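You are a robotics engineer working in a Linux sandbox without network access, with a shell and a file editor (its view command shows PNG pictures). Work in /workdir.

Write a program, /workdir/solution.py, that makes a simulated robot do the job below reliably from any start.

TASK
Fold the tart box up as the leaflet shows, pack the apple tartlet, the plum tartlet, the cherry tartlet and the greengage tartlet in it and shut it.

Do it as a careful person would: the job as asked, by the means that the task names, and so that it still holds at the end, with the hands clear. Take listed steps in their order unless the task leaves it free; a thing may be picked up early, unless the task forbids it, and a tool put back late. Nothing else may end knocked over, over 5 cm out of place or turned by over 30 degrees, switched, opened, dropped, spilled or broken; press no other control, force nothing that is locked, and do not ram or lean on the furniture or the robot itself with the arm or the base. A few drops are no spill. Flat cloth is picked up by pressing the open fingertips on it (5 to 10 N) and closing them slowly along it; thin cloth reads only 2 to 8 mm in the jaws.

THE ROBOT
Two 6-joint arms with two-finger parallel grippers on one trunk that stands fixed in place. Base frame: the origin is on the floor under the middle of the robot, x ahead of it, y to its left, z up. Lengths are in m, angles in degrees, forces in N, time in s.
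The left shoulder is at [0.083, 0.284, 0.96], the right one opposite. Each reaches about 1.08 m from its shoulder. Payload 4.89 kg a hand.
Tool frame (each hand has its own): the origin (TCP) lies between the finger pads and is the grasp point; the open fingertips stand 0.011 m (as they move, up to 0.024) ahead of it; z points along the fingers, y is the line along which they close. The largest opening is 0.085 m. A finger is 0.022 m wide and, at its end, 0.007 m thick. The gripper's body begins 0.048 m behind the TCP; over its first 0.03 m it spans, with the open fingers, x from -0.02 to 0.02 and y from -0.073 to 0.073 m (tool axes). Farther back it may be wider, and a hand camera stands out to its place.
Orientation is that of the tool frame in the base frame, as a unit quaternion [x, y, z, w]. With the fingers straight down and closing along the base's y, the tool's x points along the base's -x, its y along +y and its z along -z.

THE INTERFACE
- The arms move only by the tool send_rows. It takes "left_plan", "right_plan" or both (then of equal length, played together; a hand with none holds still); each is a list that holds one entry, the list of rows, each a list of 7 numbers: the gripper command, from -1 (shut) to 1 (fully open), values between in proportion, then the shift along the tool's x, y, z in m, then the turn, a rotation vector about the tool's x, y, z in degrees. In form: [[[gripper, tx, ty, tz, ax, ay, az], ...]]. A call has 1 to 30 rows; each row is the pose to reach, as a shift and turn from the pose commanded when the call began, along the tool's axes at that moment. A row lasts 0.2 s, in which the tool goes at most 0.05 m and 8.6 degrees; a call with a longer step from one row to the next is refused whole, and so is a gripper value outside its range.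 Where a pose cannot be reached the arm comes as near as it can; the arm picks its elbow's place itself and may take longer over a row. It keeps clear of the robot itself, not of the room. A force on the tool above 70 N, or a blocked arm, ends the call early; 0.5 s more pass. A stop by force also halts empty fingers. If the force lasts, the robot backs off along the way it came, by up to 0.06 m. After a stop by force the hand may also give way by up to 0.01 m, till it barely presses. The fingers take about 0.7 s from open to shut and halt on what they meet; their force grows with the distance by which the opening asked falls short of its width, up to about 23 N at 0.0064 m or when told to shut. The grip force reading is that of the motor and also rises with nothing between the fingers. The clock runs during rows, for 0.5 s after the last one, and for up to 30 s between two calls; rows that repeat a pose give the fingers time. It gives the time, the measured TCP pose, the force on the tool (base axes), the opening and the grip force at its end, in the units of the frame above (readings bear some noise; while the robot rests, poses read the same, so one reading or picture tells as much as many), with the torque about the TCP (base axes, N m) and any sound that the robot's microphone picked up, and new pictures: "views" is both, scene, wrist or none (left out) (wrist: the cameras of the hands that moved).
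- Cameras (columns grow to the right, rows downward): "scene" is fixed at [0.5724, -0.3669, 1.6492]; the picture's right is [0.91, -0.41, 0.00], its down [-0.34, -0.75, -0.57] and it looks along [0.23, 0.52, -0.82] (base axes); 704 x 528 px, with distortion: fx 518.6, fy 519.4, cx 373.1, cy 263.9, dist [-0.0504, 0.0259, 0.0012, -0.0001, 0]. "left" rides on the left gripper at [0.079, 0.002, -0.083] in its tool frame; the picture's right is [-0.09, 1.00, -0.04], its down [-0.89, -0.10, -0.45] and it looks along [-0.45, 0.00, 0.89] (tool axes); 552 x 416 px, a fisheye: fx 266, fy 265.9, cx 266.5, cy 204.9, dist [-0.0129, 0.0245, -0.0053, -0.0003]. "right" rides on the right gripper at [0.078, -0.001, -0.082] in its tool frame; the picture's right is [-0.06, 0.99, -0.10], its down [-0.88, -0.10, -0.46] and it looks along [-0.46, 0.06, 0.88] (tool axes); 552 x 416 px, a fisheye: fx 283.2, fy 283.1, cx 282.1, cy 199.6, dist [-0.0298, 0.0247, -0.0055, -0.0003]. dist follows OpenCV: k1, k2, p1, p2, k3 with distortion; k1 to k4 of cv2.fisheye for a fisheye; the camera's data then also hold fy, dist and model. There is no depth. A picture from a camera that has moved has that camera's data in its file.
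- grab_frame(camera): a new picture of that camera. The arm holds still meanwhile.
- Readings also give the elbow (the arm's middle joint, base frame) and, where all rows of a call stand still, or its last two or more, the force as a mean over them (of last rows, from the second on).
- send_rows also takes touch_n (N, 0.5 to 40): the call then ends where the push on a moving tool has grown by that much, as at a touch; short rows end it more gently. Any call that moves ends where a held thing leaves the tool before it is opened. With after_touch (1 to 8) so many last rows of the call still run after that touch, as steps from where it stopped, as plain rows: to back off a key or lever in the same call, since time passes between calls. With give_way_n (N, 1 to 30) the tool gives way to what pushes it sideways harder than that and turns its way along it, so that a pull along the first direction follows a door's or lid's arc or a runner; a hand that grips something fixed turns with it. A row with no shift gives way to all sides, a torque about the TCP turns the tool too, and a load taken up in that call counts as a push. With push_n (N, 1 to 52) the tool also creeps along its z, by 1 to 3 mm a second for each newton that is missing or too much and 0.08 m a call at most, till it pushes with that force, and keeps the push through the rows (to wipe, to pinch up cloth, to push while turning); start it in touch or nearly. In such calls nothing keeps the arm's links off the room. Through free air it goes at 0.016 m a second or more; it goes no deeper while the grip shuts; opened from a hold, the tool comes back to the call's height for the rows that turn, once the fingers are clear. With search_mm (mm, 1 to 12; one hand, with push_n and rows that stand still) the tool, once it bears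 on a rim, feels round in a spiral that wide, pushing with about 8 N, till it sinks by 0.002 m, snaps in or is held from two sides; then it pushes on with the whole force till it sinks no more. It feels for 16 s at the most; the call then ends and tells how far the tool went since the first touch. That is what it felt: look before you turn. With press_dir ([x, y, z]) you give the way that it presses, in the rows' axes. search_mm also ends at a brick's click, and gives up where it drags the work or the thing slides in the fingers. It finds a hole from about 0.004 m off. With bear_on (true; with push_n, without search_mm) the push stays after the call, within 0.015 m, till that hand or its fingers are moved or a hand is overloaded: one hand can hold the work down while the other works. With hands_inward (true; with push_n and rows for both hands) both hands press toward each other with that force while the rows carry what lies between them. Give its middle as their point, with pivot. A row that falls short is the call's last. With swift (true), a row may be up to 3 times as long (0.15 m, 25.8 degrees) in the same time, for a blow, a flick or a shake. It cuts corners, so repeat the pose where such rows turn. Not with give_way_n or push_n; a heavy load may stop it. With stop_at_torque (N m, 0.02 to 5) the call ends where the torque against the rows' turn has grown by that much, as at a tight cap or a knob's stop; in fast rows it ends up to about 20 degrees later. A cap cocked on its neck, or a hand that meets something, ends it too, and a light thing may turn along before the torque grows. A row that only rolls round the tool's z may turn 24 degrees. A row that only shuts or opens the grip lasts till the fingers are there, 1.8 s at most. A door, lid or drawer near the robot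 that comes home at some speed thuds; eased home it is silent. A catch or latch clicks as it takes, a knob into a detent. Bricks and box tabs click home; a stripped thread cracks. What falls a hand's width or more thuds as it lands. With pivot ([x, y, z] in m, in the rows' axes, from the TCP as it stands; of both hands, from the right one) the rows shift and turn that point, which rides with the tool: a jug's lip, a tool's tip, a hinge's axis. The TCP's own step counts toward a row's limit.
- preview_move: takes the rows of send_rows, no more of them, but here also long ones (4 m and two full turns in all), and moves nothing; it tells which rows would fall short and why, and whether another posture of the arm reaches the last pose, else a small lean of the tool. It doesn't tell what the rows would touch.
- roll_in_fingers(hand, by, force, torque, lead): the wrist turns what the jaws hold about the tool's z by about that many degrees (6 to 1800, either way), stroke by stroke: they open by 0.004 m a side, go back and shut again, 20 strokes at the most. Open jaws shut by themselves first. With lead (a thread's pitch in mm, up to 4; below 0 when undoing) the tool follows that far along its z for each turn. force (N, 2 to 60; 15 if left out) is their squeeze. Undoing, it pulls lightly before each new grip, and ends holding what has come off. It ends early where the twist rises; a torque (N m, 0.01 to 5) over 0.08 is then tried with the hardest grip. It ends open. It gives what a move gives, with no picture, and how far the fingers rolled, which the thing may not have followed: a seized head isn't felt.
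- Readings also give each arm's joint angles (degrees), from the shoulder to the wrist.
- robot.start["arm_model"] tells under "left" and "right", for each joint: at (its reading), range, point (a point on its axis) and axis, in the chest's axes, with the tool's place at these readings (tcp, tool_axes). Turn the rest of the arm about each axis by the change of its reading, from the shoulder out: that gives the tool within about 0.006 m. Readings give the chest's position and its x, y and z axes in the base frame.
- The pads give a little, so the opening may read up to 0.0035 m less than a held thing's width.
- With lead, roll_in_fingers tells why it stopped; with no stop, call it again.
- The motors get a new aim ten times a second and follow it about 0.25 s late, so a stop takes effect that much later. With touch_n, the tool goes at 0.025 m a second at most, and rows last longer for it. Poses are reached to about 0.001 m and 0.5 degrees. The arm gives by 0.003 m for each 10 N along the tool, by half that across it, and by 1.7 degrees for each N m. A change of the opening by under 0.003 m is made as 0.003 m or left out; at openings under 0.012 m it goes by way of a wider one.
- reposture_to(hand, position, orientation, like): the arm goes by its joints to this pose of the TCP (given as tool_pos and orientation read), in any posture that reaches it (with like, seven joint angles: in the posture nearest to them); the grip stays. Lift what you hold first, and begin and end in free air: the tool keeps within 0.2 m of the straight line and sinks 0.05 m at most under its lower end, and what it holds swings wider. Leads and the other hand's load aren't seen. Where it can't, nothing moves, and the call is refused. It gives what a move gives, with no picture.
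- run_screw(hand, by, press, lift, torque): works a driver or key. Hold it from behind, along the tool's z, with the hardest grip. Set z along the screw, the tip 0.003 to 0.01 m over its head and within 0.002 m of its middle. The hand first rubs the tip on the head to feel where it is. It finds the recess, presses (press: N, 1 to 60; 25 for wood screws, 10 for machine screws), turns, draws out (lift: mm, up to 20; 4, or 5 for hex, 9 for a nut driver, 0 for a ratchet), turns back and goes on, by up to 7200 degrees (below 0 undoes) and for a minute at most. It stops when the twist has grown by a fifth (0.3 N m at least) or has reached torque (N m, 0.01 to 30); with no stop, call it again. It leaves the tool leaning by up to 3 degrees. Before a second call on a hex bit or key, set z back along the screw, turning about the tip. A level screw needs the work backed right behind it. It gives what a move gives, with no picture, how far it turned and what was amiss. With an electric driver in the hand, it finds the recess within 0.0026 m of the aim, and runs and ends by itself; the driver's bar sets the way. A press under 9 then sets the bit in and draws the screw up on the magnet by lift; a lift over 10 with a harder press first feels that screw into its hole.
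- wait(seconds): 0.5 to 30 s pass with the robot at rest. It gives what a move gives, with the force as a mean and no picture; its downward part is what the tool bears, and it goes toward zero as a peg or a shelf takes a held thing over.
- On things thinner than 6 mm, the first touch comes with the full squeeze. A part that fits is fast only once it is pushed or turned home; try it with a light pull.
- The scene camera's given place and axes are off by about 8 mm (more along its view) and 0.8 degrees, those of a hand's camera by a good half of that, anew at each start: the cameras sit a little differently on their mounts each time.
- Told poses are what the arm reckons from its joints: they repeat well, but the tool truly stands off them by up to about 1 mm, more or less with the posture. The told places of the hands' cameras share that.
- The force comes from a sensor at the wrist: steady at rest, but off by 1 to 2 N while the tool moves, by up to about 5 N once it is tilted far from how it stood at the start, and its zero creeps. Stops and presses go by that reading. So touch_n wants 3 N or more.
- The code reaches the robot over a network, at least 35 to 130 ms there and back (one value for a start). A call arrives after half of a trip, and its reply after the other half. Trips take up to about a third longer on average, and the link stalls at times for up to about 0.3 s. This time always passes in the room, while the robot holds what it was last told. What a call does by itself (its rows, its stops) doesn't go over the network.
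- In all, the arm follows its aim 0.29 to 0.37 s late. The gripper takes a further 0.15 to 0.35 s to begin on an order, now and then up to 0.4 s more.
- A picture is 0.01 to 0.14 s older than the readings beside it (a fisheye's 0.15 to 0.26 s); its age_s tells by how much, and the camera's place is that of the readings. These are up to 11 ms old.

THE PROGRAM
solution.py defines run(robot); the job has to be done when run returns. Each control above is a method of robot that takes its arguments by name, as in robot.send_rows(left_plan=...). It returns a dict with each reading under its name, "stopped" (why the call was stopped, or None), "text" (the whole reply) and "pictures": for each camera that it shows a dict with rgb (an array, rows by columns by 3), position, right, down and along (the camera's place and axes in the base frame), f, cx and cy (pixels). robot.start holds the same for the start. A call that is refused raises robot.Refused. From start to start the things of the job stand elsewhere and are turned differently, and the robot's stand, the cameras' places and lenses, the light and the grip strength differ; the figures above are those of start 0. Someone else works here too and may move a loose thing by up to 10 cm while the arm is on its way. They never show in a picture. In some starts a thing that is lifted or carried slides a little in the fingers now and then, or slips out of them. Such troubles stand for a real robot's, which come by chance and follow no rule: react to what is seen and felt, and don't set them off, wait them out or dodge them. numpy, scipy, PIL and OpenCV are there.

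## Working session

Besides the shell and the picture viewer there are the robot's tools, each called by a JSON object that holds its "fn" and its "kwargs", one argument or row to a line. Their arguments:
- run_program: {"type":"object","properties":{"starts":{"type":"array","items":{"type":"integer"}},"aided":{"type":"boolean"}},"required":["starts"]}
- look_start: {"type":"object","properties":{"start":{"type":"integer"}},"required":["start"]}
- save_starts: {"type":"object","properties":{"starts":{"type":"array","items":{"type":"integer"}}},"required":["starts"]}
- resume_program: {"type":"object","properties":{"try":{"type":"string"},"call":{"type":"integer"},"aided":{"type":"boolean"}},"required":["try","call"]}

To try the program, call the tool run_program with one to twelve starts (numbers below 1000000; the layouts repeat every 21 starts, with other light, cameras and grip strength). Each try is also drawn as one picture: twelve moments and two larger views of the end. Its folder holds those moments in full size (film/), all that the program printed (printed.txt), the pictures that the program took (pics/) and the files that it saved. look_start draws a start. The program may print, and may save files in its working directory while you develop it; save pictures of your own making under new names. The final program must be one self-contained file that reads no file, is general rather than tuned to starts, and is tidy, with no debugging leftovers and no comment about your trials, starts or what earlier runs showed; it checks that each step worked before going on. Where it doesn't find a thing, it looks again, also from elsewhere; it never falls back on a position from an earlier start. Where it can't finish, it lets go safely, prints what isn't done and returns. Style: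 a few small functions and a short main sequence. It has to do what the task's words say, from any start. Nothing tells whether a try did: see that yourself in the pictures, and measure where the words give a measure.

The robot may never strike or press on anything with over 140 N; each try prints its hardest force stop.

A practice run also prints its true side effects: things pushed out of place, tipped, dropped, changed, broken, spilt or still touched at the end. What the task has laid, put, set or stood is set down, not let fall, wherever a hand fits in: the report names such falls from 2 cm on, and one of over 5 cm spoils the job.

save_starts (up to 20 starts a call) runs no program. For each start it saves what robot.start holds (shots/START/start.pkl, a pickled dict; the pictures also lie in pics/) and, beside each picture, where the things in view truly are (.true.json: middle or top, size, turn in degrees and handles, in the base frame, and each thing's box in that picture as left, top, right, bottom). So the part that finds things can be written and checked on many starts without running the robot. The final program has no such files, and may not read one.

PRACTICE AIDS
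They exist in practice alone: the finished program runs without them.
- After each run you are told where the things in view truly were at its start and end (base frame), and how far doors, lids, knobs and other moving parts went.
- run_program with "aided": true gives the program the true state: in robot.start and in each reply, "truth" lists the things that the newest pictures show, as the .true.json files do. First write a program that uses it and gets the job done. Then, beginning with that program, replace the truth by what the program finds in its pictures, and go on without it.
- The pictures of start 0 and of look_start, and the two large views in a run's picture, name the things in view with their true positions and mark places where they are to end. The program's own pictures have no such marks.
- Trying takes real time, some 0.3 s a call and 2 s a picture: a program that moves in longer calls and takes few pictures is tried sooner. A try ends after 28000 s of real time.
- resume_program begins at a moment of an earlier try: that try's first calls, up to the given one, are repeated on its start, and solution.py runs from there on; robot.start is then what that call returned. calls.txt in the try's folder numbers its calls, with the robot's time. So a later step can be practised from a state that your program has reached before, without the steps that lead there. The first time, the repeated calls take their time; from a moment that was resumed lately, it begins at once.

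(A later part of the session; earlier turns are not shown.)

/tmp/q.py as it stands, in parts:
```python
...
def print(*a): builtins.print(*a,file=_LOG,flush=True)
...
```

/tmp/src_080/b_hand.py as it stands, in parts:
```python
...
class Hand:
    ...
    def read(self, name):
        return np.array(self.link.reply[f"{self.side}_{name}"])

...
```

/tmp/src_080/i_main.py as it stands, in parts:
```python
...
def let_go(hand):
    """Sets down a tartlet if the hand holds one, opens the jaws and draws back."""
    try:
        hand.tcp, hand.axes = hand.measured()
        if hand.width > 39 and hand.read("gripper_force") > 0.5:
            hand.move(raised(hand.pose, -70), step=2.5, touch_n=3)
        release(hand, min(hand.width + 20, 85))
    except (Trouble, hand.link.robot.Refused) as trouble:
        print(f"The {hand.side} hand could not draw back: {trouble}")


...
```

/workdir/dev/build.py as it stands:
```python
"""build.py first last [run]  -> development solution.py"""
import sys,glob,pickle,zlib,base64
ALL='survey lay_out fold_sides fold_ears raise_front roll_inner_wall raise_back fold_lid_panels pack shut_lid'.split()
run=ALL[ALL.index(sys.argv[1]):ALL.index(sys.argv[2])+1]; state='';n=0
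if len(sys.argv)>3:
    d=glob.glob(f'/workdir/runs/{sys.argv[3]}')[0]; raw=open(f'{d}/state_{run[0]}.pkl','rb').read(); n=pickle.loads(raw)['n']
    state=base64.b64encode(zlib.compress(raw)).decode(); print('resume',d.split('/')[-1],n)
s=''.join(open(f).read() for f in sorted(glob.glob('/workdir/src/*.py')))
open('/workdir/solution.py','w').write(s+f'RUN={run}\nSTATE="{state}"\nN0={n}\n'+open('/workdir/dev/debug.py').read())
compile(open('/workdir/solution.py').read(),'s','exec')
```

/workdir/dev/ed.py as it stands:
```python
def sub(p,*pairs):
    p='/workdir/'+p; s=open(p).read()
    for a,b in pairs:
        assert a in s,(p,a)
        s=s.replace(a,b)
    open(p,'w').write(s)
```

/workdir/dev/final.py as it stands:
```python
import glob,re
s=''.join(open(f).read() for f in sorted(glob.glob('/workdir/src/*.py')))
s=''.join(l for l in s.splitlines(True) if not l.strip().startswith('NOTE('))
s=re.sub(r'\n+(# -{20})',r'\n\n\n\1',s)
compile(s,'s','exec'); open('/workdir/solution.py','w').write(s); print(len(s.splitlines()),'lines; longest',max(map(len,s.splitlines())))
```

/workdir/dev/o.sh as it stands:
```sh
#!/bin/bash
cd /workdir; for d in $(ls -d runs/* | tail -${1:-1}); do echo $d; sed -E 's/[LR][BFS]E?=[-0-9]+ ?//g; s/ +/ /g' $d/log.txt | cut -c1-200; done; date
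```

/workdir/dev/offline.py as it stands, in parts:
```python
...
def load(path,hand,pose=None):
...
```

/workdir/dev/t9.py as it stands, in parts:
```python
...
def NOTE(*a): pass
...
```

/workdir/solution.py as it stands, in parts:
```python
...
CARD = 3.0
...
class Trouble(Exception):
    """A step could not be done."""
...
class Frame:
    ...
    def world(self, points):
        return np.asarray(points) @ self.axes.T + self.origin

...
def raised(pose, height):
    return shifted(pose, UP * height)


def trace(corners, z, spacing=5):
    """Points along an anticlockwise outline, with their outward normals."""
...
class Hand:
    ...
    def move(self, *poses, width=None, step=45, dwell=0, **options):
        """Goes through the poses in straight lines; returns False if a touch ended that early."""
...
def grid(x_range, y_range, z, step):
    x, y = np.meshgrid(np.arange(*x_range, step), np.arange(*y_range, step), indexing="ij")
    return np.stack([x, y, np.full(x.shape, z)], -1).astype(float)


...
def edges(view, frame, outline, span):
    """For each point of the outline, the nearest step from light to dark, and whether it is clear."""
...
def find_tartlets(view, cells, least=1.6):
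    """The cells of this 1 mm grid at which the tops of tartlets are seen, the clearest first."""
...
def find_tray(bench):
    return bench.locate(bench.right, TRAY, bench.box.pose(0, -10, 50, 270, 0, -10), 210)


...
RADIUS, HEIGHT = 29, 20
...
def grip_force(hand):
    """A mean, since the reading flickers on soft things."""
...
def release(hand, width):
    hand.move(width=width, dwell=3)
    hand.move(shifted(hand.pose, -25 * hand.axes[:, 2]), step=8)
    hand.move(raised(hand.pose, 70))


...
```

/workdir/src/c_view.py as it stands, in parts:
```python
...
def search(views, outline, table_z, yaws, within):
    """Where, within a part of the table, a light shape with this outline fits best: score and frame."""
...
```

```bash
cd /workdir && python - <<'EOF'
import glob,re,pickle,numpy as np
for d in sorted(glob.glob('runs/*')):
    if int(d[5:8])<30: continue
    try: L=open(d+'/log.txt').read().splitlines()
    except: continue
    step='';pushed=False
    for l in L:
        if '== done' in l: step=l.split()[4]
        if ' push ' in l or ' pinch ' in l: pushed=True
        m=re.search(r'locate .* moved \[(.*?)\] (\S+)',l)
        if m:
            v=np.array(m[1].split(),float)
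            if np.hypot(*v)>12 and not pushed: print(d[5:],'after',step,l.split()[0],v,m[2])
            pushed=False
print('tartlets/board')
for d in sorted(glob.glob('runs/*')):
    if int(d[5:8]) not in (49,61,67,75,78,80): continue
    try: V=pickle.load(open(d+'/views.pkl','rb'))
    except: continue
    last={};o=[]
    for side,r,_,box,step in V:
        t=r.get('truth',[]); t=t['things'] if isinstance(t,dict) else t
        for x in t:
            if 'tartlet' in x['name'] or 'board' in x['name']:
                c=np.array(x['centre'])*1000; p=last.get(x['name'])
                if p is not None and np.linalg.norm(c-p[0])>12 and (box is None or np.hypot(*(c[:2]-box[:2]))>90): o.append(f"{x['name'][:3]} {np.linalg.norm(c-p[0]):.0f}mm {p[1]:.0f}-{r['t']:.0f}s")
                last[x['name']]=(c,r['t'])
    if o: print(d[5:],o)
EOF
```

```text
047_start1 after fold_lid_panels #227 [  0.1 -14.6] -0.4
047_start1 after fold_lid_panels #235 [-15.1 -21.2] 12.9
047_start7 after fold_lid_panels #213 [12.9 -2.6] 0.9
047_start7 after fold_lid_panels #218 [11.3 -8.8] 0.4
047_start7 after fold_lid_panels #254 [ 9.8 -9. ] 0.3
047_start7 after fold_lid_panels #265 [  1.4 -13.5] -0.8
047_start9 after fold_lid_panels #215 [ -3.9 -11.5] 4.1
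047_start9 after fold_lid_panels #236 [ -2.5 -11.8] 2.9
047_start9 after fold_lid_panels #248 [ -1.9 -12.3] 1.9
047_start9 after fold_lid_panels #272 [ -0.1 -16. ] 0.1
051_start13 after fold_lid_panels #279 [ -1.  107.7] 0.4
tartlets/board
049_start16 ['che 296mm 662-666s', 'che 127mm 666-671s', 'che 23mm 671-675s', 'che 256mm 675-683s', 'plu 149mm 683-718s']
061_start11 ['che 93mm 939-973s', 'plu 145mm 1036-1070s']
061_start12 ['plu 112mm 640-677s', 'app 148mm 744-777s']
061_start6 ['che 69mm 755-759s']
067_start11 ['che 93mm 702-737s', 'che 64mm 742-748s', 'plu 145mm 823-857s']
067_start21 ['app 96mm 775-815s']
067_start37 ['che 87mm 648-683s', 'plu 145mm 746-782s']
067_start7 ['plu 63mm 654-661s']
080_start26 ['che 30mm 560-566s', 'app 112mm 716-772s', 'app 15mm 782-841s', 'plu 161mm 918-968s']
080_start28 ['che 30mm 607-612s']
080_start32 ['che 93mm 782-832s', 'plu 147mm 917-972s']
080_start33 ['plu 114mm 636-680s', 'app 148mm 752-796s']
080_start35 ['che 69mm 688-692s']
```

```bash
cd /workdir && cat > /tmp/e.py <<'EOF'
exec(open('/workdir/dev/ed.py').read())
sub('src/i_main.py',('''    """Sets down a tartlet if the hand holds one, opens the jaws and draws back."""''','''    """Sets down whatever the hand holds, and draws back."""'''),
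('''        if hand.width > 39 and hand.read("gripper_force") > 0.5:
            hand.move(raised(hand.pose, -70), step=2.5, touch_n=3)
        release(hand, min(hand.width + 20, 85))''','''        holding = hand.read("opening") > 0.001 and grip_force(hand) > 0.25
        if holding:
            hand.move(raised(hand.pose, -75), step=2.5, touch_n=4)
        release(hand, min(hand.width + 15, 85) if holding else hand.width)'''))
EOF
python /tmp/e.py; awk 'length>120{print FILENAME": "$0}' src/*.py; python dev/build.py pack pack 080_start22 && cat >> solution.py <<'EOF'
_carry=carry; _pack=pack
def carry(*a):
    _carry(*a); raise Trouble('test')
def pack(b):
    try: _pack(b)
    except Trouble:
        NOTE('before',b.right,b.box); let_go(b.right); let_go(b.left); NOTE('after',b.right,b.box)
        find_tartlets(find_tray(b), b.box.world(grid((-74, 75), (-70, 76), CARD + HEIGHT, 1)))
EOF
```

```text
src/g_lid.py:     shares = [edges(view, box, trace(line, 53), 7)[1].mean() for line in ([(76, -70), (76, -10)], [(30, 84), (-30, 84)])]
resume 080_start22 228
```

{"fn": "resume_program", "kwargs": {
  "try": "080_start22",
  "call": 228,
  "aided": true
}}

```text
start 22: the program ran to its end; ended at 604 s after 38 calls; force stops 0; side effects: none; picture: runs/082_start22/film.png
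truly, at the start (base frame, m): tart box middle [0.801, 0.138, 0.748], turned -11.0 degrees; apple tartlet middle [0.872, -0.252, 0.768], turned -177.0 degrees; tart box inside top [0.801, 0.139, 0.75], turned -11.0 degrees; plum tartlet middle [0.765, -0.242, 0.768], turned 140.0 degrees; cherry tartlet middle [0.813, -0.329, 0.768], turned 28.0 degrees; greengage tartlet middle [0.815, -0.16, 0.768], turned -129.0 degrees; tart box left side middle [0.698, 0.157, 0.748], turned to -0.0 degrees (shut 90.0, open 0.0); tart box left front ear middle [0.677, 0.049, 0.748], turned to -0.0 degrees (shut 90.0, open 0.0); tart box left back ear middle [0.719, 0.265, 0.748], turned to 0.0 degrees (shut 90.0, open 0.0); tart box front wall middle [0.78, 0.03, 0.748], turned to -0.0 degrees (shut 90.0, open 0.0); tart box wall top middle [0.775, 0.001, 0.748], turned to -0.0 degrees (shut 90.0, open 0.0); pastry board middle [0.817, -0.24, 0.753], turned -43.0 degrees; tart box back wall middle [0.821, 0.245, 0.748], turned to -0.0 degrees (shut 90.0, open 0.0); tart box inner wall middle [0.769, -0.027, 0.748], turned to -0.0 degrees (shut 90.0, open 0.0); tart box left lid wing middle [0.749, 0.369, 0.748], turned to 0.0 degrees (shut 90.0, open 0.0); tart box lid middle [0.841, 0.348, 0.748], turned to 0.0 degrees (shut 90.0, open 0.0)
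truly, at the end (base frame, m): tart box middle [0.7, 0.132, 0.748], turned 2.0 degrees; apple tartlet middle [0.872, -0.252, 0.768], turned -177.0 degrees; tart box inside top [0.7, 0.134, 0.75], turned 2.0 degrees; plum tartlet middle [0.67, 0.165, 0.76], turned 90.0 degrees; cherry tartlet middle [0.813, -0.329, 0.768], turned 28.0 degrees; greengage tartlet middle [0.815, -0.16, 0.768], turned -129.0 degrees; tart box wall top middle [0.703, 0.051, 0.799], turned to 92.6 degrees (shut 90.0, open 0.0); tart box right side middle [0.779, 0.135, 0.774], turned to 89.7 degrees (shut 90.0, open 0.0); tart box left side middle [0.621, 0.13, 0.774], turned to 89.7 degrees (shut 90.0, open 0.0); tart box inner wall middle [0.703, 0.055, 0.774], turned to 86.6 degrees (shut 90.0, open 0.0); tart box right back ear middle [0.748, 0.217, 0.774], turned to 85.4 degrees (shut 90.0, open 0.0); tart box left back ear middle [0.647, 0.214, 0.774], turned to 85.1 degrees (shut 90.0, open 0.0); tart box front wall middle [0.703, 0.048, 0.774], turned to 89.5 degrees (shut 90.0, open 0.0); tart box right front ear middle [0.753, 0.053, 0.774], turned to 89.6 degrees (shut 90.0, open 0.0); tart box left front ear middle [0.653, 0.05, 0.774], turned to 89.6 degrees (shut 90.0, open 0.0); tart box back wall middle [0.697, 0.238, 0.762], turned to 32.9 degrees (shut 90.0, open 0.0)
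truly, parts that move: tart box left side turns from 90 (shut) to 0 (open) degrees: -0 at the start, -0 to 147.6 on the way, 89.7 at the end; tart box left front ear turns from 90 (shut) to 0 (open) degrees: -0 at the start, -31.1 to 145.2 on the way, 89.6 at the end; tart box left back ear turns from 90 (shut) to 0 (open) degrees: 0 at the start, -31 to 144.3 on the way, 85.1 at the end; tart box front wall turns from 90 (shut) to 0 (open) degrees: -0 at the start, -0 to 90.5 on the way, 89.5 at the end; tart box wall top turns from 90 (shut) to 0 (open) degrees: -0 at the start, -0 to 94 on the way, 92.6 at the end; tart box back wall turns from 90 (shut) to 0 (open) degrees: -0 at the start, -0.3 to 90.5 on the way, 32.9 at the end; tart box inner wall turns from 90 (shut) to 0 (open) degrees: -0 at the start, -0 to 130.9 on the way, 86.6 at the end; tart box left lid wing turns from 90 (shut) to 0 (open) degrees: 0 at the start, 0 to 151.2 on the way, 88.6 at the end
```

```bash
cd /workdir && dev/o.sh | grep -v squeeze | tail -12
```

```text
#230 540s round 2.5 [ 107.3 -295.6 30. ] [-1.3 1.1 1.1] gr 0
#230 540s round 1.6 [ 160.6 -389.2 30. ] [-0.3 1.1 1.1] ap 0
#230 540s grip [ 763.9 -243.1 766.1 180. 12. -0. ] [ 37.8 198. 528.8 349.6]
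#231 545s round 3.6 [ 52.9 -376.1 32. ] [ 0.7 1.1 -0.9] pl 0
#251 572s grip [667.7 165.5 757.1 135. 8.5 -8.5] [198. 5. 276.5 203.8]
#255 582s before r cmd [-32. 35.1 73. ] meas [-31.2 35.4 72.6] F [-0.3 -0.4 0.4] w 46.4 
#258 590s > ['touch']
#264 599s after r cmd [-27. 31.9 105.6] meas [-27.2 31.9 105.7] F [-1. 1.2 0.8] w 60.8 
#265 604s locate [700.3 131.1 746.9] 1.7 moved [-0.4 -0.3] 0.1 share 0.93 true [-0.1 1.1 -0.4] 0.1 tilt 0 BW=33 FW=90 IW=87 WT=93
#265 604s round 3.4 [-29. 34. 23.] [-0.3 0.8 0.1] pl 0
#266 604s == done pack true [-0.1 1.1 -0.4] 0.1 tilt 0 BW=33 FW=90 IW=87 WT=93
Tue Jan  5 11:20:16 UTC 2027
```

```bash
cd /workdir && cat > /tmp/e.py <<'EOF'
exec(open('/workdir/dev/ed.py').read())
sub('src/g_lid.py',('''    shares = [edges(view, box, trace(line, 53), 7)[1].mean() for line in ([(76, -70), (76, -10)], [(30, 84), (-30, 84)])]
''','''    lines = [(76, -70), (76, -10)], [(30, 84), (-30, 84)]
    shares = [edges(view, box, trace(line, 53), 7)[1].mean() for line in lines]
'''))
EOF
python /tmp/e.py; python dev/final.py && cp solution.py /tmp/final_083.py && rm -rf /tmp/src_083 && cp -r src /tmp/src_083
```

```text
1241 lines; longest 120
```

{"fn": "run_program", "kwargs": {
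  "starts": [81,82,83,84,85,86,87,88,89,90,91]
}}

```text
start 81: the program ran to its end; ended at 914 s after 367 calls; force stops 0; side effects: none; picture: runs/083_start81/film.png
truly, at the start (base frame, m): tart box middle [0.752, 0.286, 0.748], turned 42.0 degrees; apple tartlet middle [0.822, 0.003, 0.768], turned -9.0 degrees; tart box inside top [0.75, 0.287, 0.749], turned 42.0 degrees; plum tartlet middle [0.804, -0.1, 0.768], turned 17.0 degrees; cherry tartlet middle [0.872, -0.044, 0.768], turned 166.0 degrees; greengage tartlet middle [0.735, -0.055, 0.768], turned 50.0 degrees; tart box left back ear middle [0.601, 0.297, 0.748], turned to 0.0 degrees (shut 90.0, open 0.0); tart box left lid wing middle [0.536, 0.384, 0.748], turned to 0.0 degrees (shut 90.0, open 0.0); tart box back wall middle [0.678, 0.367, 0.748], turned to -0.0 degrees (shut 90.0, open 0.0); tart box lid middle [0.608, 0.445, 0.748], turned to -0.0 degrees (shut 90.0, open 0.0); tart box left side middle [0.674, 0.216, 0.748], turned to -0.0 degrees (shut 90.0, open 0.0); tart box lid flap middle [0.542, 0.519, 0.748], turned to 0.0 degrees (shut 90.0, open 0.0); tart box right lid wing middle [0.676, 0.51, 0.748], turned to 0.0 degrees (shut 90.0, open 0.0); tart box right back ear middle [0.756, 0.437, 0.748], turned to 0.0 degrees (shut 90.0, open 0.0); tart box right side middle [0.829, 0.356, 0.748], turned to -0.0 degrees (shut 90.0, open 0.0); tart box left front ear middle [0.747, 0.134, 0.748], turned to -0.0 degrees (shut 90.0, open 0.0)
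truly, at the end (base frame, m): tart box middle [0.698, 0.168, 0.748], turned 6.0 degrees; tart box inside top [0.698, 0.169, 0.749], turned 6.0 degrees; tart box lid middle [0.697, 0.175, 0.796], turned to 94.3 degrees (shut 90.0, open 0.0); tart box wall top middle [0.706, 0.087, 0.798], turned to 92.4 degrees (shut 90.0, open 0.0); tart box lid flap middle [0.705, 0.095, 0.772], turned to 85.4 degrees (shut 90.0, open 0.0); tart box right lid wing middle [0.772, 0.179, 0.776], turned to 88.0 degrees (shut 90.0, open 0.0); tart box inner wall middle [0.705, 0.091, 0.773], turned to 86.8 degrees (shut 90.0, open 0.0); tart box front wall middle [0.706, 0.084, 0.773], turned to 89.5 degrees (shut 90.0, open 0.0); tart box right front ear middle [0.755, 0.092, 0.773], turned to 89.6 degrees (shut 90.0, open 0.0); tart box right side middle [0.776, 0.175, 0.773], turned to 89.7 degrees (shut 90.0, open 0.0); tart box left front ear middle [0.656, 0.082, 0.773], turned to 89.6 degrees (shut 90.0, open 0.0); tart box left lid wing middle [0.623, 0.165, 0.776], turned to 89.3 degrees (shut 90.0, open 0.0); tart box left side middle [0.619, 0.16, 0.773], turned to 89.9 degrees (shut 90.0, open 0.0); tart box right back ear middle [0.74, 0.253, 0.773], turned to 89.5 degrees (shut 90.0, open 0.0); tart box back wall middle [0.689, 0.252, 0.773], turned to 87.6 degrees (shut 90.0, open 0.0); tart box left back ear middle [0.64, 0.243, 0.773], turned to 89.5 degrees (shut 90.0, open 0.0)
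truly, parts that move: tart box left back ear turns from 90 (shut) to 0 (open) degrees: 0 at the start, -42.1 to 147 on the way, 89.5 at the end; tart box left lid wing turns from 90 (shut) to 0 (open) degrees: 0 at the start, -0.1 to 152.6 on the way, 89.3 at the end; tart box back wall turns from 90 (shut) to 0 (open) degrees: -0 at the start, -0.1 to 90.5 on the way, 87.6 at the end; tart box lid turns from 90 (shut) to 0 (open) degrees: -0 at the start, -0.4 to 94.3 on the way, 94.3 at the end; tart box left side turns from 90 (shut) to 0 (open) degrees: -0 at the start, -0.2 to 150.2 on the way, 89.9 at the end; tart box lid flap turns from 90 (shut) to 0 (open) degrees: 0 at the start, 0 to 117.3 on the way, 85.4 at the end; tart box right lid wing turns from 90 (shut) to 0 (open) degrees: 0 at the start, 0 to 149.7 on the way, 88 at the end; tart box right back ear turns from 90 (shut) to 0 (open) degrees: 0 at the start, -26.1 to 147.3 on the way, 89.5 at the end
The box is folded, packed and shut.

start 82: the program ran to its end; ended at 851 s after 352 calls; force stops 0; side effects: none; picture: runs/083_start82/film.png
truly, at the start (base frame, m): tart box middle [0.741, 0.286, 0.739], turned 17.0 degrees; apple tartlet middle [0.809, -0.114, 0.76], turned 117.0 degrees; tart box inside top [0.741, 0.287, 0.74], turned 17.0 degrees; plum tartlet middle [0.887, -0.179, 0.76], turned 127.0 degrees; cherry tartlet middle [0.759, -0.194, 0.76], turned 177.0 degrees; greengage tartlet middle [0.845, -0.242, 0.76], turned 52.0 degrees; tart box left side middle [0.641, 0.255, 0.739], turned to -0.0 degrees (shut 90.0, open 0.0); tart box left front ear middle [0.674, 0.15, 0.739], turned to -0.0 degrees (shut 90.0, open 0.0); tart box left back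 ear middle [0.609, 0.359, 0.739], turned to 0.0 degrees (shut 90.0, open 0.0); tart box front wall middle [0.774, 0.181, 0.739], turned to -0.0 degrees (shut 90.0, open 0.0); tart box wall top middle [0.782, 0.153, 0.739], turned to -0.0 degrees (shut 90.0, open 0.0); tart box back wall middle [0.709, 0.391, 0.739], turned to -0.0 degrees (shut 90.0, open 0.0); tart box inner wall middle [0.791, 0.126, 0.739], turned to -0.0 degrees (shut 90.0, open 0.0); tart box left lid wing middle [0.587, 0.466, 0.739], turned to 0.0 degrees (shut 90.0, open 0.0); pastry board middle [0.813, -0.163, 0.744], turned 57.0 degrees; tart box lid middle [0.678, 0.49, 0.739], turned to 0.0 degrees (shut 90.0, open 0.0)
truly, at the end (base frame, m): tart box middle [0.717, 0.117, 0.739], turned 4.0 degrees; tart box inside top [0.717, 0.119, 0.74], turned 4.0 degrees; tart box lid middle [0.716, 0.125, 0.79], turned to 92.7 degrees (shut 90.0, open 0.0); tart box wall top middle [0.723, 0.037, 0.79], turned to 92.5 degrees (shut 90.0, open 0.0); tart box lid flap middle [0.722, 0.045, 0.768], turned to 87.0 degrees (shut 90.0, open 0.0); tart box right lid wing middle [0.791, 0.127, 0.77], turned to 88.2 degrees (shut 90.0, open 0.0); tart box inner wall middle [0.722, 0.04, 0.764], turned to 86.7 degrees (shut 90.0, open 0.0); tart box front wall middle [0.723, 0.033, 0.765], turned to 89.5 degrees (shut 90.0, open 0.0); tart box right side middle [0.796, 0.123, 0.765], turned to 89.7 degrees (shut 90.0, open 0.0); tart box left lid wing middle [0.642, 0.116, 0.77], turned to 89.2 degrees (shut 90.0, open 0.0); tart box left front ear middle [0.673, 0.033, 0.765], turned to 89.6 degrees (shut 90.0, open 0.0); tart box left side middle [0.638, 0.111, 0.765], turned to 89.7 degrees (shut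 90.0, open 0.0); tart box right back ear middle [0.761, 0.202, 0.765], turned to 89.4 degrees (shut 90.0, open 0.0); tart box back wall middle [0.71, 0.202, 0.765], turned to 87.5 degrees (shut 90.0, open 0.0); tart box left back ear middle [0.66, 0.194, 0.765], turned to 89.4 degrees (shut 90.0, open 0.0); pastry board middle [0.813, -0.163, 0.744], turned 57.0 degrees
truly, parts that move: tart box left side turns from 90 (shut) to 0 (open) degrees: -0 at the start, -0 to 147.9 on the way, 89.7 at the end; tart box left front ear turns from 90 (shut) to 0 (open) degrees: -0 at the start, -32.3 to 143 on the way, 89.6 at the end; tart box left back ear turns from 90 (shut) to 0 (open) degrees: 0 at the start, -32.3 to 146.9 on the way, 89.4 at the end; tart box front wall turns from 90 (shut) to 0 (open) degrees: -0 at the start, -0 to 90.5 on the way, 89.5 at the end; tart box wall top turns from 90 (shut) to 0 (open) degrees: -0 at the start, -0 to 93.9 on the way, 92.5 at the end; tart box back wall turns from 90 (shut) to 0 (open) degrees: -0 at the start, -0.1 to 90.5 on the way, 87.5 at the end; tart box inner wall turns from 90 (shut) to 0 (open) degrees: -0 at the start, -0 to 126.9 on the way, 86.7 at the end; tart box left lid wing turns from 90 (shut) to 0 (open) degrees: 0 at the start, 0 to 152.1 on the way, 89.2 at the end
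The box is folded, packed and shut.

start 83: the program ran to its end; ended at 821 s after 324 calls; force stops 0; side effects: none; picture: runs/083_start83/film.png
truly, at the start (base frame, m): tart box middle [0.731, 0.065, 0.738], turned -4.0 degrees; apple tartlet middle [0.937, -0.122, 0.759], turned -64.0 degrees; tart box inside top [0.731, 0.067, 0.74], turned -4.0 degrees; plum tartlet middle [0.986, -0.196, 0.759], turned -150.0 degrees; cherry tartlet middle [0.833, -0.217, 0.759], turned 175.0 degrees; greengage tartlet middle [0.887, -0.286, 0.759], turned -118.0 degrees; tart box left side middle [0.627, 0.072, 0.738], turned to -0.0 degrees (shut 90.0, open 0.0); tart box left back ear middle [0.634, 0.181, 0.738], turned to 0.0 degrees (shut 90.0, open 0.0); tart box back wall middle [0.738, 0.175, 0.738], turned to -0.0 degrees (shut 90.0, open 0.0); tart box left front ear middle [0.619, -0.038, 0.738], turned to -0.0 degrees (shut 90.0, open 0.0); tart box left lid wing middle [0.651, 0.289, 0.738], turned to 0.0 degrees (shut 90.0, open 0.0); tart box front wall middle [0.724, -0.044, 0.738], turned to -0.0 degrees (shut 90.0, open 0.0); tart box lid middle [0.745, 0.279, 0.738], turned to 0.0 degrees (shut 90.0, open 0.0); tart box wall top middle [0.722, -0.073, 0.738], turned to -0.0 degrees (shut 90.0, open 0.0); tart box right side middle [0.835, 0.058, 0.738], turned to -0.0 degrees (shut 90.0, open 0.0); tart box right back ear middle [0.843, 0.167, 0.738], turned to 0.0 degrees (shut 90.0, open 0.0)
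truly, at the end (base frame, m): tart box middle [0.715, 0.066, 0.738], turned -1.0 degrees; tart box inside top [0.715, 0.068, 0.74], turned -1.0 degrees; tart box lid middle [0.715, 0.074, 0.787], turned to 93.8 degrees (shut 90.0, open 0.0); tart box wall top middle [0.714, -0.015, 0.789], turned to 92.4 degrees (shut 90.0, open 0.0); tart box lid flap middle [0.714, -0.006, 0.765], turned to 85.9 degrees (shut 90.0, open 0.0); tart box right lid wing middle [0.79, 0.07, 0.768], turned to 88.7 degrees (shut 90.0, open 0.0); tart box inner wall middle [0.714, -0.011, 0.764], turned to 86.8 degrees (shut 90.0, open 0.0); tart box front wall middle [0.714, -0.018, 0.764], turned to 89.5 degrees (shut 90.0, open 0.0); tart box right side middle [0.794, 0.065, 0.764], turned to 89.7 degrees (shut 90.0, open 0.0); tart box left front ear middle [0.664, -0.014, 0.764], turned to 89.6 degrees (shut 90.0, open 0.0); tart box left lid wing middle [0.641, 0.072, 0.768], turned to 89.6 degrees (shut 90.0, open 0.0); tart box left side middle [0.636, 0.068, 0.764], turned to 89.7 degrees (shut 90.0, open 0.0); tart box right back ear middle [0.767, 0.147, 0.764], turned to 89.5 degrees (shut 90.0, open 0.0); tart box back wall middle [0.717, 0.152, 0.764], turned to 87.6 degrees (shut 90.0, open 0.0); tart box left back ear middle [0.666, 0.148, 0.764], turned to 89.4 degrees (shut 90.0, open 0.0); pastry board middle [0.908, -0.204, 0.743], turned 130.0 degrees
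truly, parts that move: tart box left side turns from 90 (shut) to 0 (open) degrees: -0 at the start, -0.1 to 150.1 on the way, 89.7 at the end; tart box left back ear turns from 90 (shut) to 0 (open) degrees: 0 at the start, -41.7 to 146.6 on the way, 89.4 at the end; tart box back wall turns from 90 (shut) to 0 (open) degrees: -0 at the start, -0.1 to 90.5 on the way, 87.6 at the end; tart box left front ear turns from 90 (shut) to 0 (open) degrees: -0 at the start, -41.8 to 145.1 on the way, 89.6 at the end; tart box left lid wing turns from 90 (shut) to 0 (open) degrees: 0 at the start, 0 to 152.9 on the way, 89.6 at the end; tart box front wall turns from 90 (shut) to 0 (open) degrees: -0 at the start, -0 to 90.6 on the way, 89.5 at the end; tart box lid turns from 90 (shut) to 0 (open) degrees: 0 at the start, -0.5 to 93.8 on the way, 93.8 at the end; tart box wall top turns from 90 (shut) to 0 (open) degrees: -0 at the start, -0 to 93.8 on the way, 92.4 at the end
The box is folded, packed and shut.

start 84: the program ran to its end; ended at 1000 s after 389 calls; force stops 0; side effects: none; picture: runs/083_start84/film.png
truly, at the start (base frame, m): tart box middle [0.833, 0.425, 0.74], turned -178.0 degrees; apple tartlet middle [0.957, -0.135, 0.761], turned -59.0 degrees; tart box inside top [0.833, 0.424, 0.742], turned -178.0 degrees; plum tartlet middle [0.842, -0.204, 0.761], turned -137.0 degrees; cherry tartlet middle [0.939, -0.214, 0.761], turned 58.0 degrees; greengage tartlet middle [0.892, -0.118, 0.761], turned -175.0 degrees; tart box right side middle [0.728, 0.422, 0.74], turned to -0.0 degrees (shut 90.0, open 0.0); tart box right back ear middle [0.731, 0.313, 0.74], turned to 0.0 degrees (shut 90.0, open 0.0); tart box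 back wall middle [0.836, 0.315, 0.74], turned to -0.0 degrees (shut 90.0, open 0.0); tart box right front ear middle [0.725, 0.532, 0.74], turned to -0.0 degrees (shut 90.0, open 0.0); tart box right lid wing middle [0.744, 0.205, 0.74], turned to 0.0 degrees (shut 90.0, open 0.0); tart box front wall middle [0.83, 0.535, 0.74], turned to -0.0 degrees (shut 90.0, open 0.0); tart box lid middle [0.839, 0.211, 0.74], turned to 0.0 degrees (shut 90.0, open 0.0); tart box wall top middle [0.829, 0.564, 0.74], turned to -0.0 degrees (shut 90.0, open 0.0); tart box left side middle [0.937, 0.428, 0.74], turned to -0.0 degrees (shut 90.0, open 0.0); tart box left back ear middle [0.94, 0.319, 0.74], turned to 0.0 degrees (shut 90.0, open 0.0)
truly, at the end (base frame, m): tart box middle [0.779, 0.091, 0.74], turned 1.0 degrees; apple tartlet middle [0.809, 0.066, 0.752], turned -172.0 degrees; tart box inside top [0.779, 0.093, 0.742], turned 1.0 degrees; greengage tartlet middle [0.748, 0.064, 0.752], turned -80.0 degrees; tart box lid middle [0.779, 0.097, 0.788], turned to 92.9 degrees (shut 90.0, open 0.0); tart box wall top middle [0.78, 0.01, 0.791], turned to 92.5 degrees (shut 90.0, open 0.0); tart box inner wall middle [0.78, 0.014, 0.766], turned to 86.7 degrees (shut 90.0, open 0.0); tart box lid flap middle [0.78, 0.018, 0.764], turned to 87.1 degrees (shut 90.0, open 0.0); tart box right lid wing middle [0.854, 0.095, 0.768], turned to 88.2 degrees (shut 90.0, open 0.0); tart box front wall middle [0.78, 0.007, 0.766], turned to 89.5 degrees (shut 90.0, open 0.0); tart box right side middle [0.858, 0.092, 0.766], turned to 89.5 degrees (shut 90.0, open 0.0); tart box left front ear middle [0.73, 0.01, 0.766], turned to 89.6 degrees (shut 90.0, open 0.0); tart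 box left lid wing middle [0.704, 0.094, 0.768], turned to 88.8 degrees (shut 90.0, open 0.0); tart box left side middle [0.7, 0.091, 0.766], turned to 89.5 degrees (shut 90.0, open 0.0); tart box back wall middle [0.778, 0.176, 0.766], turned to 89.5 degrees (shut 90.0, open 0.0); tart box right back ear middle [0.829, 0.173, 0.766], turned to 89.6 degrees (shut 90.0, open 0.0)
truly, parts that move: tart box right side turns from 90 (shut) to 0 (open) degrees: -0 at the start, -0 to 145.9 on the way, 89.5 at the end; tart box right back ear turns from 90 (shut) to 0 (open) degrees: 0 at the start, -26.9 to 146.5 on the way, 89.6 at the end; tart box back wall turns from 90 (shut) to 0 (open) degrees: -0 at the start, -0.2 to 90.5 on the way, 89.5 at the end; tart box right front ear turns from 90 (shut) to 0 (open) degrees: -0 at the start, -26.9 to 145.5 on the way, 89.6 at the end; tart box right lid wing turns from 90 (shut) to 0 (open) degrees: 0 at the start, 0 to 150.6 on the way, 88.2 at the end; tart box front wall turns from 90 (shut) to 0 (open) degrees: -0 at the start, -0 to 90.5 on the way, 89.5 at the end; tart box lid turns from 90 (shut) to 0 (open) degrees: 0 at the start, -0.5 to 92.9 on the way, 92.9 at the end; tart box wall top turns from 90 (shut) to 0 (open) degrees: -0 at the start, -0 to 93.9 on the way, 92.5 at the end
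The box is folded, packed and shut.

start 85: the program ran to its end; ended at 841 s after 351 calls; force stops 0; side effects: none; picture: runs/083_start85/film.png
truly, at the start (base frame, m): tart box middle [0.801, 0.138, 0.748], turned -11.0 degrees; apple tartlet middle [0.872, -0.252, 0.768], turned -177.0 degrees; tart box inside top [0.801, 0.139, 0.75], turned -11.0 degrees; plum tartlet middle [0.765, -0.242, 0.768], turned 140.0 degrees; cherry tartlet middle [0.813, -0.329, 0.768], turned 28.0 degrees; greengage tartlet middle [0.815, -0.16, 0.768], turned -129.0 degrees; tart box left side middle [0.698, 0.157, 0.748], turned to -0.0 degrees (shut 90.0, open 0.0); tart box left back ear middle [0.719, 0.265, 0.748], turned to 0.0 degrees (shut 90.0, open 0.0); tart box left front ear middle [0.677, 0.049, 0.748], turned to -0.0 degrees (shut 90.0, open 0.0); tart box left lid wing middle [0.749, 0.369, 0.748], turned to 0.0 degrees (shut 90.0, open 0.0); tart box back wall middle [0.821, 0.245, 0.748], turned to -0.0 degrees (shut 90.0, open 0.0); tart box front wall middle [0.78, 0.03, 0.748], turned to -0.0 degrees (shut 90.0, open 0.0); pastry board middle [0.817, -0.24, 0.753], turned -43.0 degrees; tart box lid middle [0.841, 0.348, 0.748], turned to 0.0 degrees (shut 90.0, open 0.0); tart box wall top middle [0.775, 0.001, 0.748], turned to -0.0 degrees (shut 90.0, open 0.0); tart box inner wall middle [0.769, -0.027, 0.748], turned to -0.0 degrees (shut 90.0, open 0.0)
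truly, at the end (base frame, m): tart box middle [0.706, 0.13, 0.748], turned 2.0 degrees; tart box inside top [0.705, 0.132, 0.75], turned 2.0 degrees; tart box lid middle [0.705, 0.137, 0.797], turned to 94.3 degrees (shut 90.0, open 0.0); tart box wall top middle [0.709, 0.049, 0.799], turned to 91.9 degrees (shut 90.0, open 0.0); tart box lid flap middle [0.709, 0.058, 0.773], turned to 85.4 degrees (shut 90.0, open 0.0); tart box inner wall middle [0.709, 0.053, 0.774], turned to 87.3 degrees (shut 90.0, open 0.0); tart box right lid wing middle [0.78, 0.138, 0.777], turned to 88.7 degrees (shut 90.0, open 0.0); tart box front wall middle [0.709, 0.046, 0.774], turned to 89.5 degrees (shut 90.0, open 0.0); tart box right side middle [0.785, 0.134, 0.774], turned to 89.6 degrees (shut 90.0, open 0.0); tart box left front ear middle [0.659, 0.047, 0.774], turned to 89.6 degrees (shut 90.0, open 0.0); tart box left lid wing middle [0.631, 0.132, 0.777], turned to 89.3 degrees (shut 90.0, open 0.0); tart box left side middle [0.626, 0.127, 0.774], turned to 89.6 degrees (shut 90.0, open 0.0); tart box right back ear middle [0.753, 0.213, 0.774], turned to 89.4 degrees (shut 90.0, open 0.0); tart box back wall middle [0.702, 0.215, 0.774], turned to 87.6 degrees (shut 90.0, open 0.0); tart box left back ear middle [0.652, 0.209, 0.774], turned to 89.4 degrees (shut 90.0, open 0.0); leaflet middle [1.08, 0.116, 0.879], turned -83.0 degrees
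truly, parts that move: tart box left side turns from 90 (shut) to 0 (open) degrees: -0 at the start, -0 to 150.3 on the way, 89.6 at the end; tart box left back ear turns from 90 (shut) to 0 (open) degrees: 0 at the start, -42.6 to 146.4 on the way, 89.4 at the end; tart box left front ear turns from 90 (shut) to 0 (open) degrees: -0 at the start, -42.7 to 146.3 on the way, 89.6 at the end; tart box left lid wing turns from 90 (shut) to 0 (open) degrees: 0 at the start, 0 to 152.3 on the way, 89.3 at the end; tart box back wall turns from 90 (shut) to 0 (open) degrees: -0 at the start, -0.1 to 90.5 on the way, 87.6 at the end; tart box front wall turns from 90 (shut) to 0 (open) degrees: -0 at the start, -0 to 90.5 on the way, 89.5 at the end; tart box lid turns from 90 (shut) to 0 (open) degrees: 0 at the start, -0.5 to 94.3 on the way, 94.3 at the end; tart box wall top turns from 90 (shut) to 0 (open) degrees: -0 at the start, -0 to 93.2 on the way, 91.9 at the end
The box is folded, packed and shut.

start 86: the program ran to its end; ended at 830 s after 338 calls; force stops 0; side effects: none; picture: runs/083_start86/film.png
truly, at the start (base frame, m): tart box middle [0.796, 0.131, 0.747], turned 15.0 degrees; apple tartlet middle [0.872, -0.261, 0.769], turned 123.0 degrees; tart box inside top [0.796, 0.133, 0.748], turned 15.0 degrees; plum tartlet middle [0.818, -0.388, 0.769], turned 68.0 degrees; cherry tartlet middle [0.898, -0.338, 0.769], turned -4.0 degrees; greengage tartlet middle [0.785, -0.304, 0.769], turned 113.0 degrees; tart box left side middle [0.696, 0.103, 0.747], turned to -0.0 degrees (shut 90.0, open 0.0); tart box left back ear middle [0.667, 0.208, 0.747], turned to 0.0 degrees (shut 90.0, open 0.0); tart box left front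 ear middle [0.725, -0.003, 0.747], turned to -0.0 degrees (shut 90.0, open 0.0); tart box left lid wing middle [0.648, 0.315, 0.747], turned to 0.0 degrees (shut 90.0, open 0.0); tart box back wall middle [0.767, 0.237, 0.747], turned to -0.0 degrees (shut 90.0, open 0.0); tart box front wall middle [0.826, 0.025, 0.747], turned to -0.0 degrees (shut 90.0, open 0.0); tart box wall top middle [0.833, -0.003, 0.747], turned to -0.0 degrees (shut 90.0, open 0.0); tart box lid middle [0.739, 0.337, 0.747], turned to 0.0 degrees (shut 90.0, open 0.0); tart box inner wall middle [0.841, -0.03, 0.747], turned to 0.0 degrees (shut 90.0, open 0.0); tart box right side middle [0.897, 0.159, 0.747], turned to -0.0 degrees (shut 90.0, open 0.0)
truly, at the end (base frame, m): tart box middle [0.748, 0.098, 0.747], turned -4.0 degrees; tart box inside top [0.748, 0.1, 0.748], turned -4.0 degrees; tart box lid middle [0.749, 0.105, 0.795], turned to 94.5 degrees (shut 90.0, open 0.0); tart box wall top middle [0.743, 0.017, 0.798], turned to 92.5 degrees (shut 90.0, open 0.0); tart box inner wall middle [0.743, 0.021, 0.772], turned to 86.7 degrees (shut 90.0, open 0.0); tart box right lid wing middle [0.824, 0.097, 0.775], turned to 88.1 degrees (shut 90.0, open 0.0); tart box lid flap middle [0.743, 0.026, 0.771], turned to 85.3 degrees (shut 90.0, open 0.0); tart box front wall middle [0.742, 0.014, 0.772], turned to 89.5 degrees (shut 90.0, open 0.0); tart box right side middle [0.827, 0.093, 0.772], turned to 89.7 degrees (shut 90.0, open 0.0); tart box left front ear middle [0.693, 0.021, 0.772], turned to 89.6 degrees (shut 90.0, open 0.0); tart box left lid wing middle [0.674, 0.108, 0.775], turned to 88.7 degrees (shut 90.0, open 0.0); tart box left side middle [0.669, 0.104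, 0.772], turned to 89.6 degrees (shut 90.0, open 0.0); tart box right back ear middle [0.805, 0.175, 0.772], turned to 89.5 degrees (shut 90.0, open 0.0); tart box back wall middle [0.754, 0.183, 0.772], turned to 87.6 degrees (shut 90.0, open 0.0); tart box left back ear middle [0.704, 0.183, 0.772], turned to 89.5 degrees (shut 90.0, open 0.0); leaflet middle [1.076, 0.048, 0.878], turned -103.0 degrees
truly, parts that move: tart box left side turns from 90 (shut) to 0 (open) degrees: -0 at the start, -0 to 147.7 on the way, 89.6 at the end; tart box left back ear turns from 90 (shut) to 0 (open) degrees: 0 at the start, -31.8 to 145.9 on the way, 89.5 at the end; tart box left front ear turns from 90 (shut) to 0 (open) degrees: -0 at the start, -31.9 to 143.4 on the way, 89.6 at the end; tart box left lid wing turns from 90 (shut) to 0 (open) degrees: 0 at the start, 0 to 151.2 on the way, 88.7 at the end; tart box back wall turns from 90 (shut) to 0 (open) degrees: -0 at the start, -0.1 to 90.5 on the way, 87.6 at the end; tart box front wall turns from 90 (shut) to 0 (open) degrees: -0 at the start, -0 to 90.5 on the way, 89.5 at the end; tart box wall top turns from 90 (shut) to 0 (open) degrees: -0 at the start, -0 to 93.9 on the way, 92.5 at the end; tart box lid turns from 90 (shut) to 0 (open) degrees: 0 at the start, -0.8 to 94.5 on the way, 94.5 at the end
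The box is folded, packed and shut.

start 87: the program ran to its end; ended at 900 s after 358 calls; force stops 0; side effects: none; picture: runs/083_start87/film.png
truly, at the start (base frame, m): tart box middle [0.806, -0.045, 0.743], turned 47.0 degrees; apple tartlet middle [0.753, -0.342, 0.765], turned -92.0 degrees; tart box inside top [0.805, -0.044, 0.745], turned 47.0 degrees; plum tartlet middle [0.718, -0.234, 0.765], turned 122.0 degrees; cherry tartlet middle [0.643, -0.266, 0.765], turned -14.0 degrees; greengage tartlet middle [0.664, -0.351, 0.765], turned 101.0 degrees; tart box left lid wing middle [0.583, 0.036, 0.743], turned to 0.0 degrees (shut 90.0, open 0.0); tart box lid middle [0.65, 0.102, 0.743], turned to -0.0 degrees (shut 90.0, open 0.0); tart box left back ear middle [0.655, -0.046, 0.743], turned to 0.0 degrees (shut 90.0, open 0.0); tart box back wall middle [0.726, 0.03, 0.743], turned to -0.0 degrees (shut 90.0, open 0.0); tart box lid flap middle [0.578, 0.171, 0.743], turned to -0.0 degrees (shut 90.0, open 0.0); tart box right lid wing middle [0.713, 0.173, 0.743], turned to 0.0 degrees (shut 90.0, open 0.0); pastry board middle [0.705, -0.287, 0.748], turned -166.0 degrees; tart box right back ear middle [0.798, 0.106, 0.743], turned to 0.0 degrees (shut 90.0, open 0.0); tart box left side middle [0.734, -0.121, 0.743], turned to -0.0 degrees (shut 90.0, open 0.0); tart box right side middle [0.878, 0.031, 0.743], turned to -0.0 degrees (shut 90.0, open 0.0)
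truly, at the end (base frame, m): tart box middle [0.758, 0.063, 0.743], turned -2.0 degrees; tart box inside top [0.758, 0.065, 0.745], turned -2.0 degrees; tart box lid middle [0.758, 0.069, 0.791], turned to 93.6 degrees (shut 90.0, open 0.0); tart box wall top middle [0.755, -0.018, 0.794], turned to 89.4 degrees (shut 90.0, open 0.0); tart box inner wall middle [0.755, -0.014, 0.769], turned to 89.8 degrees (shut 90.0, open 0.0); tart box right lid wing middle [0.833, 0.064, 0.771], turned to 88.2 degrees (shut 90.0, open 0.0); tart box lid flap middle [0.755, -0.01, 0.767], turned to 86.4 degrees (shut 90.0, open 0.0); tart box front wall middle [0.755, -0.021, 0.769], turned to 89.4 degrees (shut 90.0, open 0.0); tart box right side middle [0.837, 0.06, 0.769], turned to 89.6 degrees (shut 90.0, open 0.0); tart box left front ear middle [0.705, -0.016, 0.769], turned to 89.6 degrees (shut 90.0, open 0.0); tart box left lid wing middle [0.683, 0.069, 0.771], turned to 88.6 degrees (shut 90.0, open 0.0); tart box left side middle [0.679, 0.066, 0.769], turned to 89.6 degrees (shut 90.0, open 0.0); tart box right back ear middle [0.811, 0.142, 0.769], turned to 89.5 degrees (shut 90.0, open 0.0); tart box back wall middle [0.761, 0.148, 0.769], turned to 88.8 degrees (shut 90.0, open 0.0); tart box left back ear middle [0.71, 0.146, 0.769], turned to 89.5 degrees (shut 90.0, open 0.0); pastry board middle [0.705, -0.287, 0.748], turned -166.0 degrees
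truly, parts that move: tart box left lid wing turns from 90 (shut) to 0 (open) degrees: 0 at the start, -0.2 to 151.1 on the way, 88.6 at the end; tart box lid turns from 90 (shut) to 0 (open) degrees: -0 at the start, -0.4 to 93.6 on the way, 93.6 at the end; tart box left back ear turns from 90 (shut) to 0 (open) degrees: 0 at the start, -37 to 146.9 on the way, 89.5 at the end; tart box back wall turns from 90 (shut) to 0 (open) degrees: -0 at the start, -0.1 to 90.5 on the way, 88.8 at the end; tart box lid flap turns from 90 (shut) to 0 (open) degrees: -0 at the start, -0 to 117.9 on the way, 86.4 at the end; tart box right lid wing turns from 90 (shut) to 0 (open) degrees: 0 at the start, 0 to 150.6 on the way, 88.2 at the end; tart box right back ear turns from 90 (shut) to 0 (open) degrees: 0 at the start, -24.1 to 146.4 on the way, 89.5 at the end; tart box left side turns from 90 (shut) to 0 (open) degrees: -0 at the start, -0.3 to 149 on the way, 89.6 at the end
The box is folded, packed and shut.

start 88: the program ran to its end; ended at 857 s after 367 calls; force stops 0; side effects: plum tartlet broken; picture: runs/083_start88/film.png
truly, at the start (base frame, m): tart box middle [0.811, 0.059, 0.734], turned -12.0 degrees; apple tartlet middle [0.901, -0.302, 0.754], turned -109.0 degrees; tart box inside top [0.812, 0.061, 0.736], turned -12.0 degrees; plum tartlet middle [0.857, -0.192, 0.754], turned -71.0 degrees; cherry tartlet middle [0.774, -0.299, 0.754], turned 151.0 degrees; greengage tartlet middle [0.766, -0.233, 0.754], turned -67.0 degrees; tart box left side middle [0.709, 0.081, 0.734], turned to -0.0 degrees (shut 90.0, open 0.0); pastry board middle [0.835, -0.253, 0.738], turned 97.0 degrees; tart box left front ear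 middle [0.686, -0.026, 0.734], turned to -0.0 degrees (shut 90.0, open 0.0); tart box left back ear middle [0.732, 0.188, 0.734], turned to 0.0 degrees (shut 90.0, open 0.0); tart box inner wall middle [0.776, -0.104, 0.734], turned to 0.0 degrees (shut 90.0, open 0.0); tart box wall top middle [0.782, -0.076, 0.734], turned to -0.0 degrees (shut 90.0, open 0.0); tart box left lid wing middle [0.766, 0.292, 0.734], turned to 0.0 degrees (shut 90.0, open 0.0); tart box front wall middle [0.788, -0.048, 0.734], turned to -0.0 degrees (shut 90.0, open 0.0); tart box back wall middle [0.835, 0.166, 0.734], turned to -0.0 degrees (shut 90.0, open 0.0)
truly, at the end (base frame, m): tart box middle [0.738, 0.065, 0.734], turned -1.0 degrees; apple tartlet middle [0.768, 0.036, 0.746], turned 27.0 degrees; tart box inside top [0.738, 0.067, 0.736], turned -1.0 degrees; plum tartlet middle [0.769, 0.099, 0.746], turned 151.0 degrees; tart box lid middle [0.738, 0.072, 0.782], turned to 94.4 degrees (shut 90.0, open 0.0); tart box wall top middle [0.736, -0.016, 0.785], turned to 91.4 degrees (shut 90.0, open 0.0); tart box inner wall middle [0.736, -0.012, 0.76], turned to 87.8 degrees (shut 90.0, open 0.0); tart box right lid wing middle [0.813, 0.068, 0.762], turned to 88.7 degrees (shut 90.0, open 0.0); tart box lid flap middle [0.736, -0.008, 0.758], turned to 85.4 degrees (shut 90.0, open 0.0); tart box front wall middle [0.736, -0.019, 0.76], turned to 89.4 degrees (shut 90.0, open 0.0); tart box right side middle [0.817, 0.063, 0.76], turned to 89.6 degrees (shut 90.0, open 0.0); tart box left front ear middle [0.686, -0.015, 0.76], turned to 89.6 degrees (shut 90.0, open 0.0); tart box left lid wing middle [0.663, 0.071, 0.762], turned to 88.0 degrees (shut 90.0, open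 0.0); tart box left side middle [0.658, 0.067, 0.76], turned to 89.6 degrees (shut 90.0, open 0.0); tart box right back ear middle [0.79, 0.145, 0.76], turned to 89.5 degrees (shut 90.0, open 0.0); tart box back wall middle [0.74, 0.15, 0.76], turned to 88.0 degrees (shut 90.0, open 0.0)
truly, parts that move: tart box left side turns from 90 (shut) to 0 (open) degrees: -0 at the start, -0.6 to 148 on the way, 89.6 at the end; tart box left front ear turns from 90 (shut) to 0 (open) degrees: -0 at the start, -32.9 to 144.7 on the way, 89.6 at the end; tart box left back ear turns from 90 (shut) to 0 (open) degrees: 0 at the start, -32.8 to 146.2 on the way, 89.5 at the end; tart box inner wall turns from 90 (shut) to 0 (open) degrees: 0 at the start, 0 to 132 on the way, 87.8 at the end; tart box wall top turns from 90 (shut) to 0 (open) degrees: -0 at the start, -0 to 92.7 on the way, 91.4 at the end; tart box left lid wing turns from 90 (shut) to 0 (open) degrees: 0 at the start, 0 to 150.2 on the way, 88 at the end; tart box front wall turns from 90 (shut) to 0 (open) degrees: -0 at the start, -0 to 90.5 on the way, 89.4 at the end; tart box back wall turns from 90 (shut) to 0 (open) degrees: -0 at the start, -0.1 to 90.5 on the way, 88 at the end
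The box is folded, packed and shut.

start 89: the program ran to its end; ended at 1051 s after 448 calls; force stops 0; side effects: none; picture: runs/083_start89/film.png
truly, at the start (base frame, m): tart box middle [0.812, 0.378, 0.737], turned 23.0 degrees; apple tartlet middle [0.953, 0.02, 0.757], turned 134.0 degrees; tart box inside top [0.812, 0.38, 0.738], turned 23.0 degrees; plum tartlet middle [1.022, 0.0, 0.757], turned -158.0 degrees; cherry tartlet middle [0.903, -0.041, 0.757], turned -2.0 degrees; greengage tartlet middle [0.955, -0.125, 0.757], turned 21.0 degrees; tart box left back ear middle [0.674, 0.439, 0.737], turned to 0.0 degrees (shut 90.0, open 0.0); tart box left side middle [0.716, 0.338, 0.737], turned to -0.0 degrees (shut 90.0, open 0.0); tart box back wall middle [0.77, 0.48, 0.737], turned to -0.0 degrees (shut 90.0, open 0.0); tart box left lid wing middle [0.641, 0.542, 0.737], turned to 0.0 degrees (shut 90.0, open 0.0); tart box lid middle [0.729, 0.576, 0.737], turned to -0.0 degrees (shut 90.0, open 0.0); tart box right back ear middle [0.866, 0.52, 0.737], turned to 0.0 degrees (shut 90.0, open 0.0); tart box left front ear middle [0.759, 0.237, 0.737], turned to -0.0 degrees (shut 90.0, open 0.0); tart box right lid wing middle [0.815, 0.615, 0.737], turned to 0.0 degrees (shut 90.0, open 0.0); tart box lid flap middle [0.691, 0.668, 0.737], turned to 0.0 degrees (shut 90.0, open 0.0); tart box right side middle [0.909, 0.419, 0.737], turned to -0.0 degrees (shut 90.0, open 0.0)
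truly, at the end (base frame, m): tart box middle [0.834, 0.188, 0.737], turned 6.0 degrees; tart box inside top [0.834, 0.19, 0.738], turned 6.0 degrees; greengage tartlet middle [0.806, 0.156, 0.749], turned -178.0 degrees; tart box lid middle [0.834, 0.194, 0.784], turned to 93.7 degrees (shut 90.0, open 0.0); tart box wall top middle [0.842, 0.108, 0.788], turned to 91.3 degrees (shut 90.0, open 0.0); tart box inner wall middle [0.842, 0.111, 0.762], turned to 87.9 degrees (shut 90.0, open 0.0); tart box lid flap middle [0.842, 0.116, 0.76], turned to 86.3 degrees (shut 90.0, open 0.0); tart box front wall middle [0.843, 0.104, 0.762], turned to 89.4 degrees (shut 90.0, open 0.0); tart box right lid wing middle [0.909, 0.199, 0.764], turned to 88.0 degrees (shut 90.0, open 0.0); tart box right side middle [0.913, 0.196, 0.762], turned to 89.6 degrees (shut 90.0, open 0.0); tart box left front ear middle [0.793, 0.103, 0.762], turned to 89.6 degrees (shut 90.0, open 0.0); tart box left lid wing middle [0.759, 0.184, 0.764], turned to 88.9 degrees (shut 90.0, open 0.0); tart box left side middle [0.755, 0.18, 0.762], turned to 89.6 degrees (shut 90.0, open 0.0); tart box back wall middle [0.826, 0.273, 0.762], turned to 88.7 degrees (shut 90.0, open 0.0); tart box right back ear middle [0.877, 0.274, 0.762], turned to 89.5 degrees (shut 90.0, open 0.0); tart box left back ear middle [0.776, 0.264, 0.762], turned to 89.5 degrees (shut 90.0, open 0.0)
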